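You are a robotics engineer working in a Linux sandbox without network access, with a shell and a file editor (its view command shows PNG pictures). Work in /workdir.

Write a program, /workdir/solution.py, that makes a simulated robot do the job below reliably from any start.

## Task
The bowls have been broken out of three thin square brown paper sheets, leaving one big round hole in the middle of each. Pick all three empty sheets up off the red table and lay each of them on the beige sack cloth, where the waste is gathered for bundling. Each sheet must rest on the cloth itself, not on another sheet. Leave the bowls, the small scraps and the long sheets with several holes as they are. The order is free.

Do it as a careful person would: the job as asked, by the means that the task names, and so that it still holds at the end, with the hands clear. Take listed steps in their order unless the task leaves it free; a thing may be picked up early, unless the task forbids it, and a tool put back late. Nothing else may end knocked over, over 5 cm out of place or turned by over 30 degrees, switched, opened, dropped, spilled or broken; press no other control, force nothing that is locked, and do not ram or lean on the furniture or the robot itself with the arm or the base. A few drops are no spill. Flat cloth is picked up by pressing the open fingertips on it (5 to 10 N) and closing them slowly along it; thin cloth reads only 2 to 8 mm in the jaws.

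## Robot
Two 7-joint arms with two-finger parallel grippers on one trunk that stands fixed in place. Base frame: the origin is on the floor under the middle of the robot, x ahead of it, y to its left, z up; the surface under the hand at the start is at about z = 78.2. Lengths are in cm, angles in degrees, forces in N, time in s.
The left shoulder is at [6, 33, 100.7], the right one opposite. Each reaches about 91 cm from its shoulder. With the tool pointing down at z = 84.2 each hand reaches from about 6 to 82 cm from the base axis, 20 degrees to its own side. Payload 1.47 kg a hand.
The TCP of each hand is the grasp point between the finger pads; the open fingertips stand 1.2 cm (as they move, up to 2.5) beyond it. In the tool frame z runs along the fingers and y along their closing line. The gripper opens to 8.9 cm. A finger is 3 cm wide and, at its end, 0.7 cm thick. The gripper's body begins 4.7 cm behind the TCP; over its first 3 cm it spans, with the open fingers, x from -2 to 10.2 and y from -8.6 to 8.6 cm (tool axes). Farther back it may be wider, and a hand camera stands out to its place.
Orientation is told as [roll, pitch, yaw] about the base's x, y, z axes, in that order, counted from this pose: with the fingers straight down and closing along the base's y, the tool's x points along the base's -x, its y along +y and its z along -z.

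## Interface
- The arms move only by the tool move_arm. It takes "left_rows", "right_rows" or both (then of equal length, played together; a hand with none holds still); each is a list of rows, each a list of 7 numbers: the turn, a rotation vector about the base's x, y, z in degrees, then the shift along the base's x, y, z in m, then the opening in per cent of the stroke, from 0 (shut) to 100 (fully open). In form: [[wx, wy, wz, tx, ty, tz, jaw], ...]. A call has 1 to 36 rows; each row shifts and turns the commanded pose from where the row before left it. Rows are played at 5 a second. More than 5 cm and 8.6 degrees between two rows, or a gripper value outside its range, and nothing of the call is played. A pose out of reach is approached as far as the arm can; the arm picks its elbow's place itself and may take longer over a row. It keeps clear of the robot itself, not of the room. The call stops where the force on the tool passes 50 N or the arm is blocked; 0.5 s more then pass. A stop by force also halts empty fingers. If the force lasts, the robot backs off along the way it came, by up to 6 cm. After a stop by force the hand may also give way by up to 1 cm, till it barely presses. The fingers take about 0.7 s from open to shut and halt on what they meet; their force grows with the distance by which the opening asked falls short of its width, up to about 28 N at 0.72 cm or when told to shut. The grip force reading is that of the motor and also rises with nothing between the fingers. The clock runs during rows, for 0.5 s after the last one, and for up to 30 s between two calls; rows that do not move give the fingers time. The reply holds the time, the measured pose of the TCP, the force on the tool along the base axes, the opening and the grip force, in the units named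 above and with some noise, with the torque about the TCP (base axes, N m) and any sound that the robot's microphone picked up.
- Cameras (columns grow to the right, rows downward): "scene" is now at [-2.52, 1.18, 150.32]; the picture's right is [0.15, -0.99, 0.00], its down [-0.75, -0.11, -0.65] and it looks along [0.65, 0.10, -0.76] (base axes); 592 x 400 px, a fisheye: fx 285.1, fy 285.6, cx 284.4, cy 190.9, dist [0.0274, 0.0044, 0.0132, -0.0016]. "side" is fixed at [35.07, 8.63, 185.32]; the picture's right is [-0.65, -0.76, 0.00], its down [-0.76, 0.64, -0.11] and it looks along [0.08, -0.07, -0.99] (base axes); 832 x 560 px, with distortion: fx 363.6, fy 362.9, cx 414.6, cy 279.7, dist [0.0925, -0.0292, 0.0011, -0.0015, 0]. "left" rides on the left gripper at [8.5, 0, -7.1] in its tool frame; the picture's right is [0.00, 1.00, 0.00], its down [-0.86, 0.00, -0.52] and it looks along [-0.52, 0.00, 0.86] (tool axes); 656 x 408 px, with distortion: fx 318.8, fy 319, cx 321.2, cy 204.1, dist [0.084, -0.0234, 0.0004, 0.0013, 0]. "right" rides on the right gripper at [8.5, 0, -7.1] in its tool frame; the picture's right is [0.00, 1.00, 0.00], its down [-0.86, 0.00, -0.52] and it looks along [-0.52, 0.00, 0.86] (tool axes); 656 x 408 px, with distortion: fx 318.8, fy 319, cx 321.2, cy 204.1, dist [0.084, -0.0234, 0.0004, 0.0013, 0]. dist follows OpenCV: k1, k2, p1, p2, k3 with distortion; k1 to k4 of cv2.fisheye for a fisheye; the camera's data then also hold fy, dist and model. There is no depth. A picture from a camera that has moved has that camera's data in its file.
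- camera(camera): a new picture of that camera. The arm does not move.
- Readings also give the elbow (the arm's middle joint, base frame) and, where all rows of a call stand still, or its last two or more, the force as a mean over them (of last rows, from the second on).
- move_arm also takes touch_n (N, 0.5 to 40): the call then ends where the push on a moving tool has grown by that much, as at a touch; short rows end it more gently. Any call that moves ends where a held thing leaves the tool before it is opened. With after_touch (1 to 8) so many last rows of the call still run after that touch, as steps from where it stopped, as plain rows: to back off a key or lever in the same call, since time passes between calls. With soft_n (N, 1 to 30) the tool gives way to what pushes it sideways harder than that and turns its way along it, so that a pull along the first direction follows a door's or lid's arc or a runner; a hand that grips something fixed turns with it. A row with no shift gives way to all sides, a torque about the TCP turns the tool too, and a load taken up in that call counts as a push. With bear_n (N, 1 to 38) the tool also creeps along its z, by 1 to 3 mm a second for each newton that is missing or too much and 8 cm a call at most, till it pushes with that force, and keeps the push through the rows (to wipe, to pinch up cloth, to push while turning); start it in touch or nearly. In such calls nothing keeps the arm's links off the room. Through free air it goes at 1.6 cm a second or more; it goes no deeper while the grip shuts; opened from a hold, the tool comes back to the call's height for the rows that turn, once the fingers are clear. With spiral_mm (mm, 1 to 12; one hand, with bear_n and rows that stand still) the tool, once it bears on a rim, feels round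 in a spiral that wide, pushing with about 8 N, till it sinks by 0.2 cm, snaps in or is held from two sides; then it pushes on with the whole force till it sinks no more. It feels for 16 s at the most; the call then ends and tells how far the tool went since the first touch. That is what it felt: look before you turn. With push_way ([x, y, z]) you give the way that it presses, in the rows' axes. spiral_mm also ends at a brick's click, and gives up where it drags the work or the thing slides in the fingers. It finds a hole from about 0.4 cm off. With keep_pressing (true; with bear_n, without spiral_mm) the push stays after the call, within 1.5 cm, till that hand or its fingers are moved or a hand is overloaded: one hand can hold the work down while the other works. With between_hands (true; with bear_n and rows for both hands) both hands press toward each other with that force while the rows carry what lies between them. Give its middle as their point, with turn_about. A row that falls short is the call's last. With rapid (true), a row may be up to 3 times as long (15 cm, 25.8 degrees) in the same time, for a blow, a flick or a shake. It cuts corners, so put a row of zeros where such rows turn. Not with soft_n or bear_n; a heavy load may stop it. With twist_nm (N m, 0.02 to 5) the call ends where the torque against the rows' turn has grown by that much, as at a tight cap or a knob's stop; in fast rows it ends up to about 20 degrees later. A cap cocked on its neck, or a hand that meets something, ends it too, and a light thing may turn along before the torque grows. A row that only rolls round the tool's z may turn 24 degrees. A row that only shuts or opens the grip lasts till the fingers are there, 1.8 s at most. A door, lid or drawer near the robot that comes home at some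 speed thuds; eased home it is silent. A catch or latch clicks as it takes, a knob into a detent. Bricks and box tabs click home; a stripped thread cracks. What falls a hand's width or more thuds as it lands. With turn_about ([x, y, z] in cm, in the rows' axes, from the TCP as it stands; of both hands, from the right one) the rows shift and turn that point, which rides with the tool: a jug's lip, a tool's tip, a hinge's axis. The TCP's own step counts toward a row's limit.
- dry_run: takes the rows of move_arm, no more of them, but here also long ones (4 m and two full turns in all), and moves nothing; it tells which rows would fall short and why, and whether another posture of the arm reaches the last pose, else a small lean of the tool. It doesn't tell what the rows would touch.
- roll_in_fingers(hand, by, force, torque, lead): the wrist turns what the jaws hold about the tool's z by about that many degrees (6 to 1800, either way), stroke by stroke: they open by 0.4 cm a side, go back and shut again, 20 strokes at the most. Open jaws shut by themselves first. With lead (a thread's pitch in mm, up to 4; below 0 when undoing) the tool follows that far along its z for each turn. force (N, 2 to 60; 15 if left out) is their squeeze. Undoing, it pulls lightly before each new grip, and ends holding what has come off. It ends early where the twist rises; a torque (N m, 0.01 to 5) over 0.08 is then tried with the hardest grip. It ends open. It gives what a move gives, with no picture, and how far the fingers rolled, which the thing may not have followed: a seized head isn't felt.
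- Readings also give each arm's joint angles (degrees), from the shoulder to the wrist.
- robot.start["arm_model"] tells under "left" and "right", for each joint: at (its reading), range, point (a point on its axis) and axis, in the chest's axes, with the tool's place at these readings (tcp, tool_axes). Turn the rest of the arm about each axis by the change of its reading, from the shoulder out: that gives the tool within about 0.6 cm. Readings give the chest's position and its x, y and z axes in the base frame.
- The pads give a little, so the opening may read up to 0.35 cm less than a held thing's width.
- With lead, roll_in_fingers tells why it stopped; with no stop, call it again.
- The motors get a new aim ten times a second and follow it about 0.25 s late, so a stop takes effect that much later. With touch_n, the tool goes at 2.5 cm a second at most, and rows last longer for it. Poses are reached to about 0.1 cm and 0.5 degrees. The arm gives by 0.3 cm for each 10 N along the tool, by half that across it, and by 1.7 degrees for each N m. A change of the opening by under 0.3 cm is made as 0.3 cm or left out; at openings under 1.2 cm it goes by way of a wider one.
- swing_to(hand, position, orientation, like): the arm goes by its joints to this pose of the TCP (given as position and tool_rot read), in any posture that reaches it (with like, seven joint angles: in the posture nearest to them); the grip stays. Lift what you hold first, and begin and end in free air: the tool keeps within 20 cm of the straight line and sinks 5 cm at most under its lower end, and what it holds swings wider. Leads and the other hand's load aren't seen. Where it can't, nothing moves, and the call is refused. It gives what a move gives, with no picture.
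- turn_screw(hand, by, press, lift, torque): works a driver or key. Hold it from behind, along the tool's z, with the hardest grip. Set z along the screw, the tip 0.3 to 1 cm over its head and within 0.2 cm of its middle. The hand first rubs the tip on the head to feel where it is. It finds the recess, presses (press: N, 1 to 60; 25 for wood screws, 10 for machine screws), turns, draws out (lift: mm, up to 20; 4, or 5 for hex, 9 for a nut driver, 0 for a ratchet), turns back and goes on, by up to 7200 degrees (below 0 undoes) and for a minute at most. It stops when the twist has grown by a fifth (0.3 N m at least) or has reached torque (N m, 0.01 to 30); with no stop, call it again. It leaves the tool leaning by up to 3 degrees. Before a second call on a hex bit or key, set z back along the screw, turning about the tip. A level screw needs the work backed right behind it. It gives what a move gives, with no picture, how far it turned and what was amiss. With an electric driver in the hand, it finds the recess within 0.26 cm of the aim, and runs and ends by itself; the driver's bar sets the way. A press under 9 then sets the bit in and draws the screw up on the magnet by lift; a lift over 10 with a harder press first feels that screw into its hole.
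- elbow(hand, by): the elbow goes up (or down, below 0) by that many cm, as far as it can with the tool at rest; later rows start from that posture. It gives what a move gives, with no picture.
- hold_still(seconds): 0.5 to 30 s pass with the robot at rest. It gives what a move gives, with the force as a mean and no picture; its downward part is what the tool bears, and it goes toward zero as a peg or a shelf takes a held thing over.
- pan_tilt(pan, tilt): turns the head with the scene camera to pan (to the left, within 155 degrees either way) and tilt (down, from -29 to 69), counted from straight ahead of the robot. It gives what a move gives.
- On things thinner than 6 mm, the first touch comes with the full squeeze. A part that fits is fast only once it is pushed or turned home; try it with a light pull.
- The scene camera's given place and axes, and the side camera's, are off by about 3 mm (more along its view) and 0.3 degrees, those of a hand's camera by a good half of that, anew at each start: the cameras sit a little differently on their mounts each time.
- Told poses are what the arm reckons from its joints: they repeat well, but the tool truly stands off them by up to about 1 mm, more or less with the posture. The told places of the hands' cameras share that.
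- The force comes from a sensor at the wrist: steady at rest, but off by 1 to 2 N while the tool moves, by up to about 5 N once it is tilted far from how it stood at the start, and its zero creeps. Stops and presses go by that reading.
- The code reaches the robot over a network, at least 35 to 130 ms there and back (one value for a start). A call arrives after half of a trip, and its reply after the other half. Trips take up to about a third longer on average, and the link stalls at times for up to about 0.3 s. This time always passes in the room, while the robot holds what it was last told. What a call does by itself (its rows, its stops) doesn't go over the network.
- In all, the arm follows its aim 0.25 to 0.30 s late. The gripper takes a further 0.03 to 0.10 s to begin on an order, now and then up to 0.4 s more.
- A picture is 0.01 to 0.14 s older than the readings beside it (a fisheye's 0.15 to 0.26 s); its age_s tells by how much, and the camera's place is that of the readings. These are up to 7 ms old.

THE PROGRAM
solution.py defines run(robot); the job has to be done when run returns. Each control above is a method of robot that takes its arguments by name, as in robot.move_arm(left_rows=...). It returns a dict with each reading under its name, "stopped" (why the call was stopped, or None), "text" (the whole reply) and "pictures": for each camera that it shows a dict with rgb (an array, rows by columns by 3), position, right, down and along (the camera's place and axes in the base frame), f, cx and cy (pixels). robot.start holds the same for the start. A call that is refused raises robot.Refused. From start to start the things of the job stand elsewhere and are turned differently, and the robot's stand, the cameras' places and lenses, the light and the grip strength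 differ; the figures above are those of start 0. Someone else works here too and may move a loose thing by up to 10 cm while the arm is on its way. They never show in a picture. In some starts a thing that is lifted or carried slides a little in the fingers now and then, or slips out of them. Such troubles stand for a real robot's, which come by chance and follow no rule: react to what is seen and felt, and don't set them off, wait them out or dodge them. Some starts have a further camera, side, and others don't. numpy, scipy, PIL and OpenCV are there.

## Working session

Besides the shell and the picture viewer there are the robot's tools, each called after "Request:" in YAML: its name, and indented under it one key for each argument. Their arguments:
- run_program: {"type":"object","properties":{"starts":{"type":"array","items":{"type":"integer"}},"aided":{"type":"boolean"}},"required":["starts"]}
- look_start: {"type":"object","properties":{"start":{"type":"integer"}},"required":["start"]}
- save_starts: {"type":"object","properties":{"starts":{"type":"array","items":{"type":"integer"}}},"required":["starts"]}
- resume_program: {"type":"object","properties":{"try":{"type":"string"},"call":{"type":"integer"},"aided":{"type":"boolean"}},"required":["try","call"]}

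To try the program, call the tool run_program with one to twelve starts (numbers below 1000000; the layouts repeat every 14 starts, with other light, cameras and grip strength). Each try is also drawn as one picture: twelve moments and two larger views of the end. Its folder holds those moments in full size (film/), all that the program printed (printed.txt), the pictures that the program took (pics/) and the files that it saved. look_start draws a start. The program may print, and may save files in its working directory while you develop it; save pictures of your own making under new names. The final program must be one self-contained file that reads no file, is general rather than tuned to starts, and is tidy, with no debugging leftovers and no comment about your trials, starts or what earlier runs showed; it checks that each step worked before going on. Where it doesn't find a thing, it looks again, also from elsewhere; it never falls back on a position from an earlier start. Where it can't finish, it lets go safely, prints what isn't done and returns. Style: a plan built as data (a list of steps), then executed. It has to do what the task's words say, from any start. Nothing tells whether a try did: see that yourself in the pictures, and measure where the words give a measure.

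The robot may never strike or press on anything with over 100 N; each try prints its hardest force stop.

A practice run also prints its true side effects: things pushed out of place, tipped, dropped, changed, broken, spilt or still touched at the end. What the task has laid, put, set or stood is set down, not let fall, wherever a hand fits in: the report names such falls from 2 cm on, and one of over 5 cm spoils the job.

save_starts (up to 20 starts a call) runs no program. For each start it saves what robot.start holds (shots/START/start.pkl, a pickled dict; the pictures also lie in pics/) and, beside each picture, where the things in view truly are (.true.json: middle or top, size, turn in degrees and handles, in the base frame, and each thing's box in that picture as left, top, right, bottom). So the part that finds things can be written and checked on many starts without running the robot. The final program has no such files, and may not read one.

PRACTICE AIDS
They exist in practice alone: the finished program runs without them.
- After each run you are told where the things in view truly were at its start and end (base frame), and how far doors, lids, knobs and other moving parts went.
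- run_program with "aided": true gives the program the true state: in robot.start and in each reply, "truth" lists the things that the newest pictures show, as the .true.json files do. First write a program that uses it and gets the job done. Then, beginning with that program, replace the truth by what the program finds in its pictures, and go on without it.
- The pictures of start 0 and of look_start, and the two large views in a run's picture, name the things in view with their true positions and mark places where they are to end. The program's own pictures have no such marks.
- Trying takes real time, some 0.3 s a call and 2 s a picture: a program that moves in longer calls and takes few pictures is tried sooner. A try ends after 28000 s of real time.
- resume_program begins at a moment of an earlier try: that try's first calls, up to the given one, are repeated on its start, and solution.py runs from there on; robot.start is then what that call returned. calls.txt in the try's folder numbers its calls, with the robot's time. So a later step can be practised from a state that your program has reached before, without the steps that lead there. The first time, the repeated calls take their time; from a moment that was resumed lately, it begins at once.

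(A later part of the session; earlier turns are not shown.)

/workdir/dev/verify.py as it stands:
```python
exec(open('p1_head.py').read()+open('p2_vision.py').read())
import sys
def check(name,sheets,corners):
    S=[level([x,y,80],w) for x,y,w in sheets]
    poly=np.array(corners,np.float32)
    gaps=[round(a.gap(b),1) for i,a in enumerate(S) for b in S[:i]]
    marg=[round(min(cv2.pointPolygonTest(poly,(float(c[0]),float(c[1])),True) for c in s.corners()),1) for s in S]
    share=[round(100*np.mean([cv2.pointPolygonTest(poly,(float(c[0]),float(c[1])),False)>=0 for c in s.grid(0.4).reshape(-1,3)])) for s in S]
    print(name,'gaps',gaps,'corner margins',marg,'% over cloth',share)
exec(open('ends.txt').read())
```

```bash
cd /workdir/dev; cp ends.txt ends_v3a.txt; cat > ends.txt <<'E'
check(12345,[(67.4,-32.5,-17),(86.9,-40.7,72),(79.4,-13.9,-106)],[(69.4,5.1),(53.6,-40.8),(91.2,-57.5),(107.6,-9.9)])
check(86420,[(85.4,-46.0,-17),(65.1,-38.1,-17),(78.8,-19.3,-107)],[(69.5,0.1),(53.8,-45.5),(91.3,-62.5),(107.6,-14.9)])
check(135791,[(79.4,-42.1,-110),(60.4,-31.9,167),(73.3,-14.0,162)],[(64.4,5.1),(48.8,-40.3),(86.3,-57.5),(102.6,-9.9)])
check(246802,[(61.7,-32.6,159),(80.1,-41.2,164),(74.1,-14.3,161)],[(64.4,5.1),(48.7,-40.7),(86.2,-57.5),(102.6,-9.9)])
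check(360360,[(64.6,-28.0,-15),(85.6,-35.5,164),(78.6,-8.0,71)],[(69.4,10.1),(53.9,-35.3),(91.3,-52.5),(107.6,-4.9)])
check(424243,[(59.5,-33.1,74),(80.8,-40.8,-106),(74.2,-13.6,-108)],[(64.4,5.1),(48.8,-40.5),(86.3,-57.5),(102.6,-9.9)])
check(579135,[(66.7,-32.7,-19),(85.7,-40.6,72),(78.8,-14.3,-108)],[(69.4,5.1),(53.7,-40.5),(91.2,-57.5),(107.6,-9.9)])
check(700001,[(61.2,-31.8,71),(80.7,-40.7,-107),(74.4,-13.7,-108)],[(64.4,5.1),(48.4,-41.0),(86.2,-57.6),(102.6,-9.9)])
check(864209,[(79.5,-13.8,-108),(85.4,-40.6,-106),(65.3,-32.7,-107)],[(69.3,5.1),(53.8,-40.3),(91.2,-57.5),(107.5,-9.9)])
check(975318,[(81.0,-41.8,161),(62.0,-33.5,72),(74.2,-14.7,-18)],[(64.5,5.1),(48.7,-40.4),(86.3,-57.5),(102.7,-9.9)])
E
python3 verify.py; cmp ../solution.py final_v3.py && echo same; grep -l 'sheet has moved' ../runs/04[789]_*/printed.txt | wc -l; cat ../runs/04[789]_*/printed.txt | sort | uniq -c
```

```text
12345 gaps [3.3, 3.5, 5.8] corner margins [1.2, 0.6, 4.4] % over cloth [100, 100, 100]
86420 gaps [4.1, 6.0, 4.4] corner margins [1.8, -0.8, 5.2] % over cloth [100, 96, 100]
135791 gaps [2.7, 6.9, 2.7] corner margins [1.6, -1.4, 5.2] % over cloth [100, 96, 100]
246802 gaps [1.9, 3.6, 6.2] corner margins [0.6, 1.8, 5.3] % over cloth [100, 100, 100]
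360360 gaps [4.5, 5.3, 6.5] corner margins [-1.6, 1.7, 4.3] % over cloth [93, 100, 100]
424243 gaps [5.0, 5.2, 6.4] corner margins [-1.5, 1.4, 4.5] % over cloth [93, 100, 100]
579135 gaps [2.8, 3.6, 5.3] corner margins [1.0, 1.8, 5.3] % over cloth [100, 100, 100]
700001 gaps [3.4, 3.7, 6.2] corner margins [0.3, 1.6, 4.5] % over cloth [100, 100, 100]
864209 gaps [6.2, 4.6, 3.8] corner margins [4.6, 1.7, -0.7] % over cloth [100, 100, 97]
975318 gaps [2.9, 5.9, 4.0] corner margins [1.3, 1.3, 5.6] % over cloth [100, 100, 100]
same
7
     24 All three sheets lie on the cloth, side by side.
      7 Looking again: the sheet has moved
```

View /workdir/runs/049_start360360/film.png

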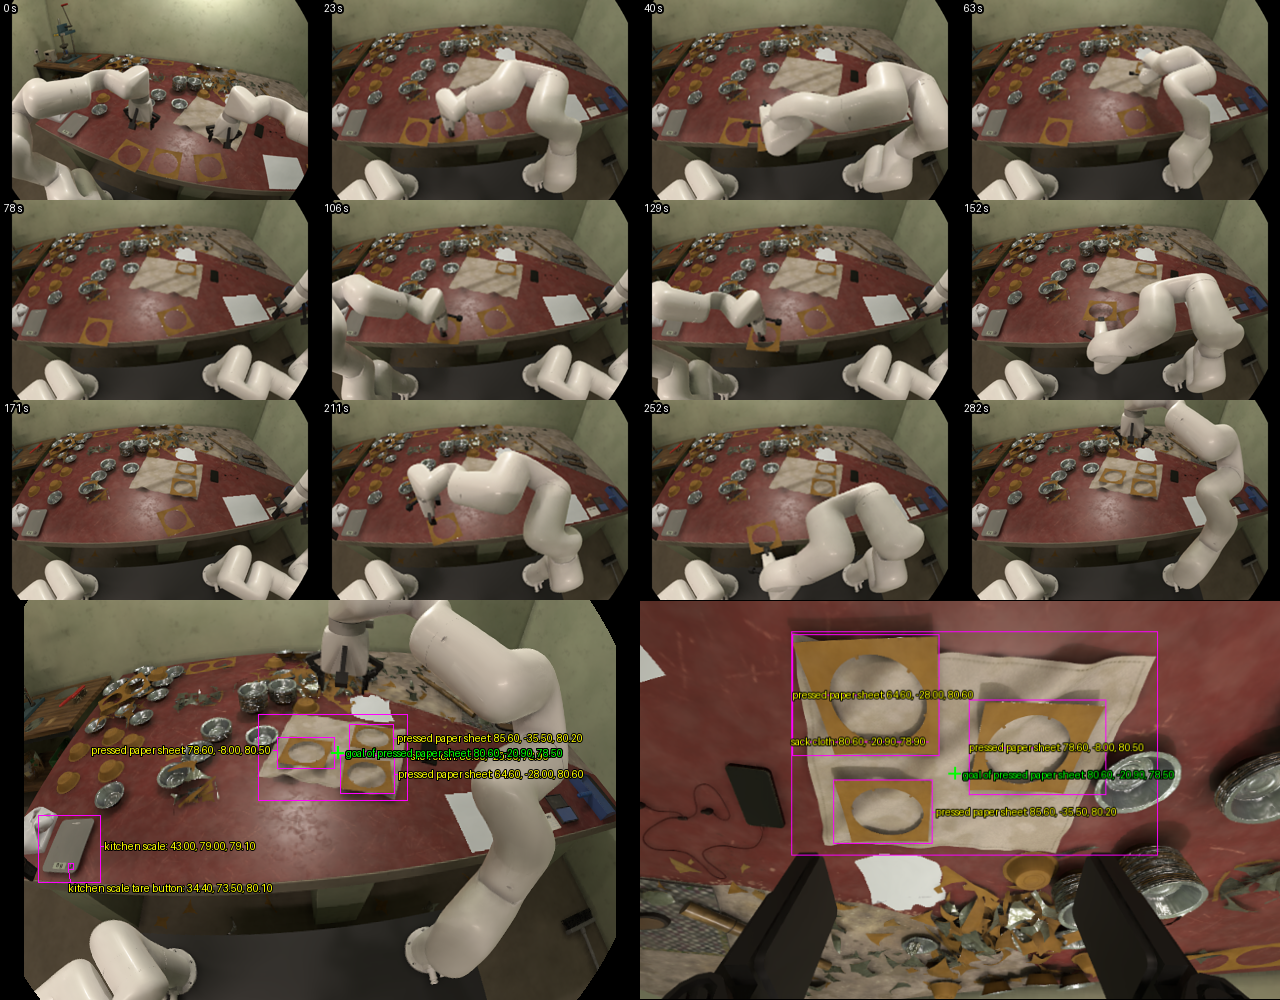

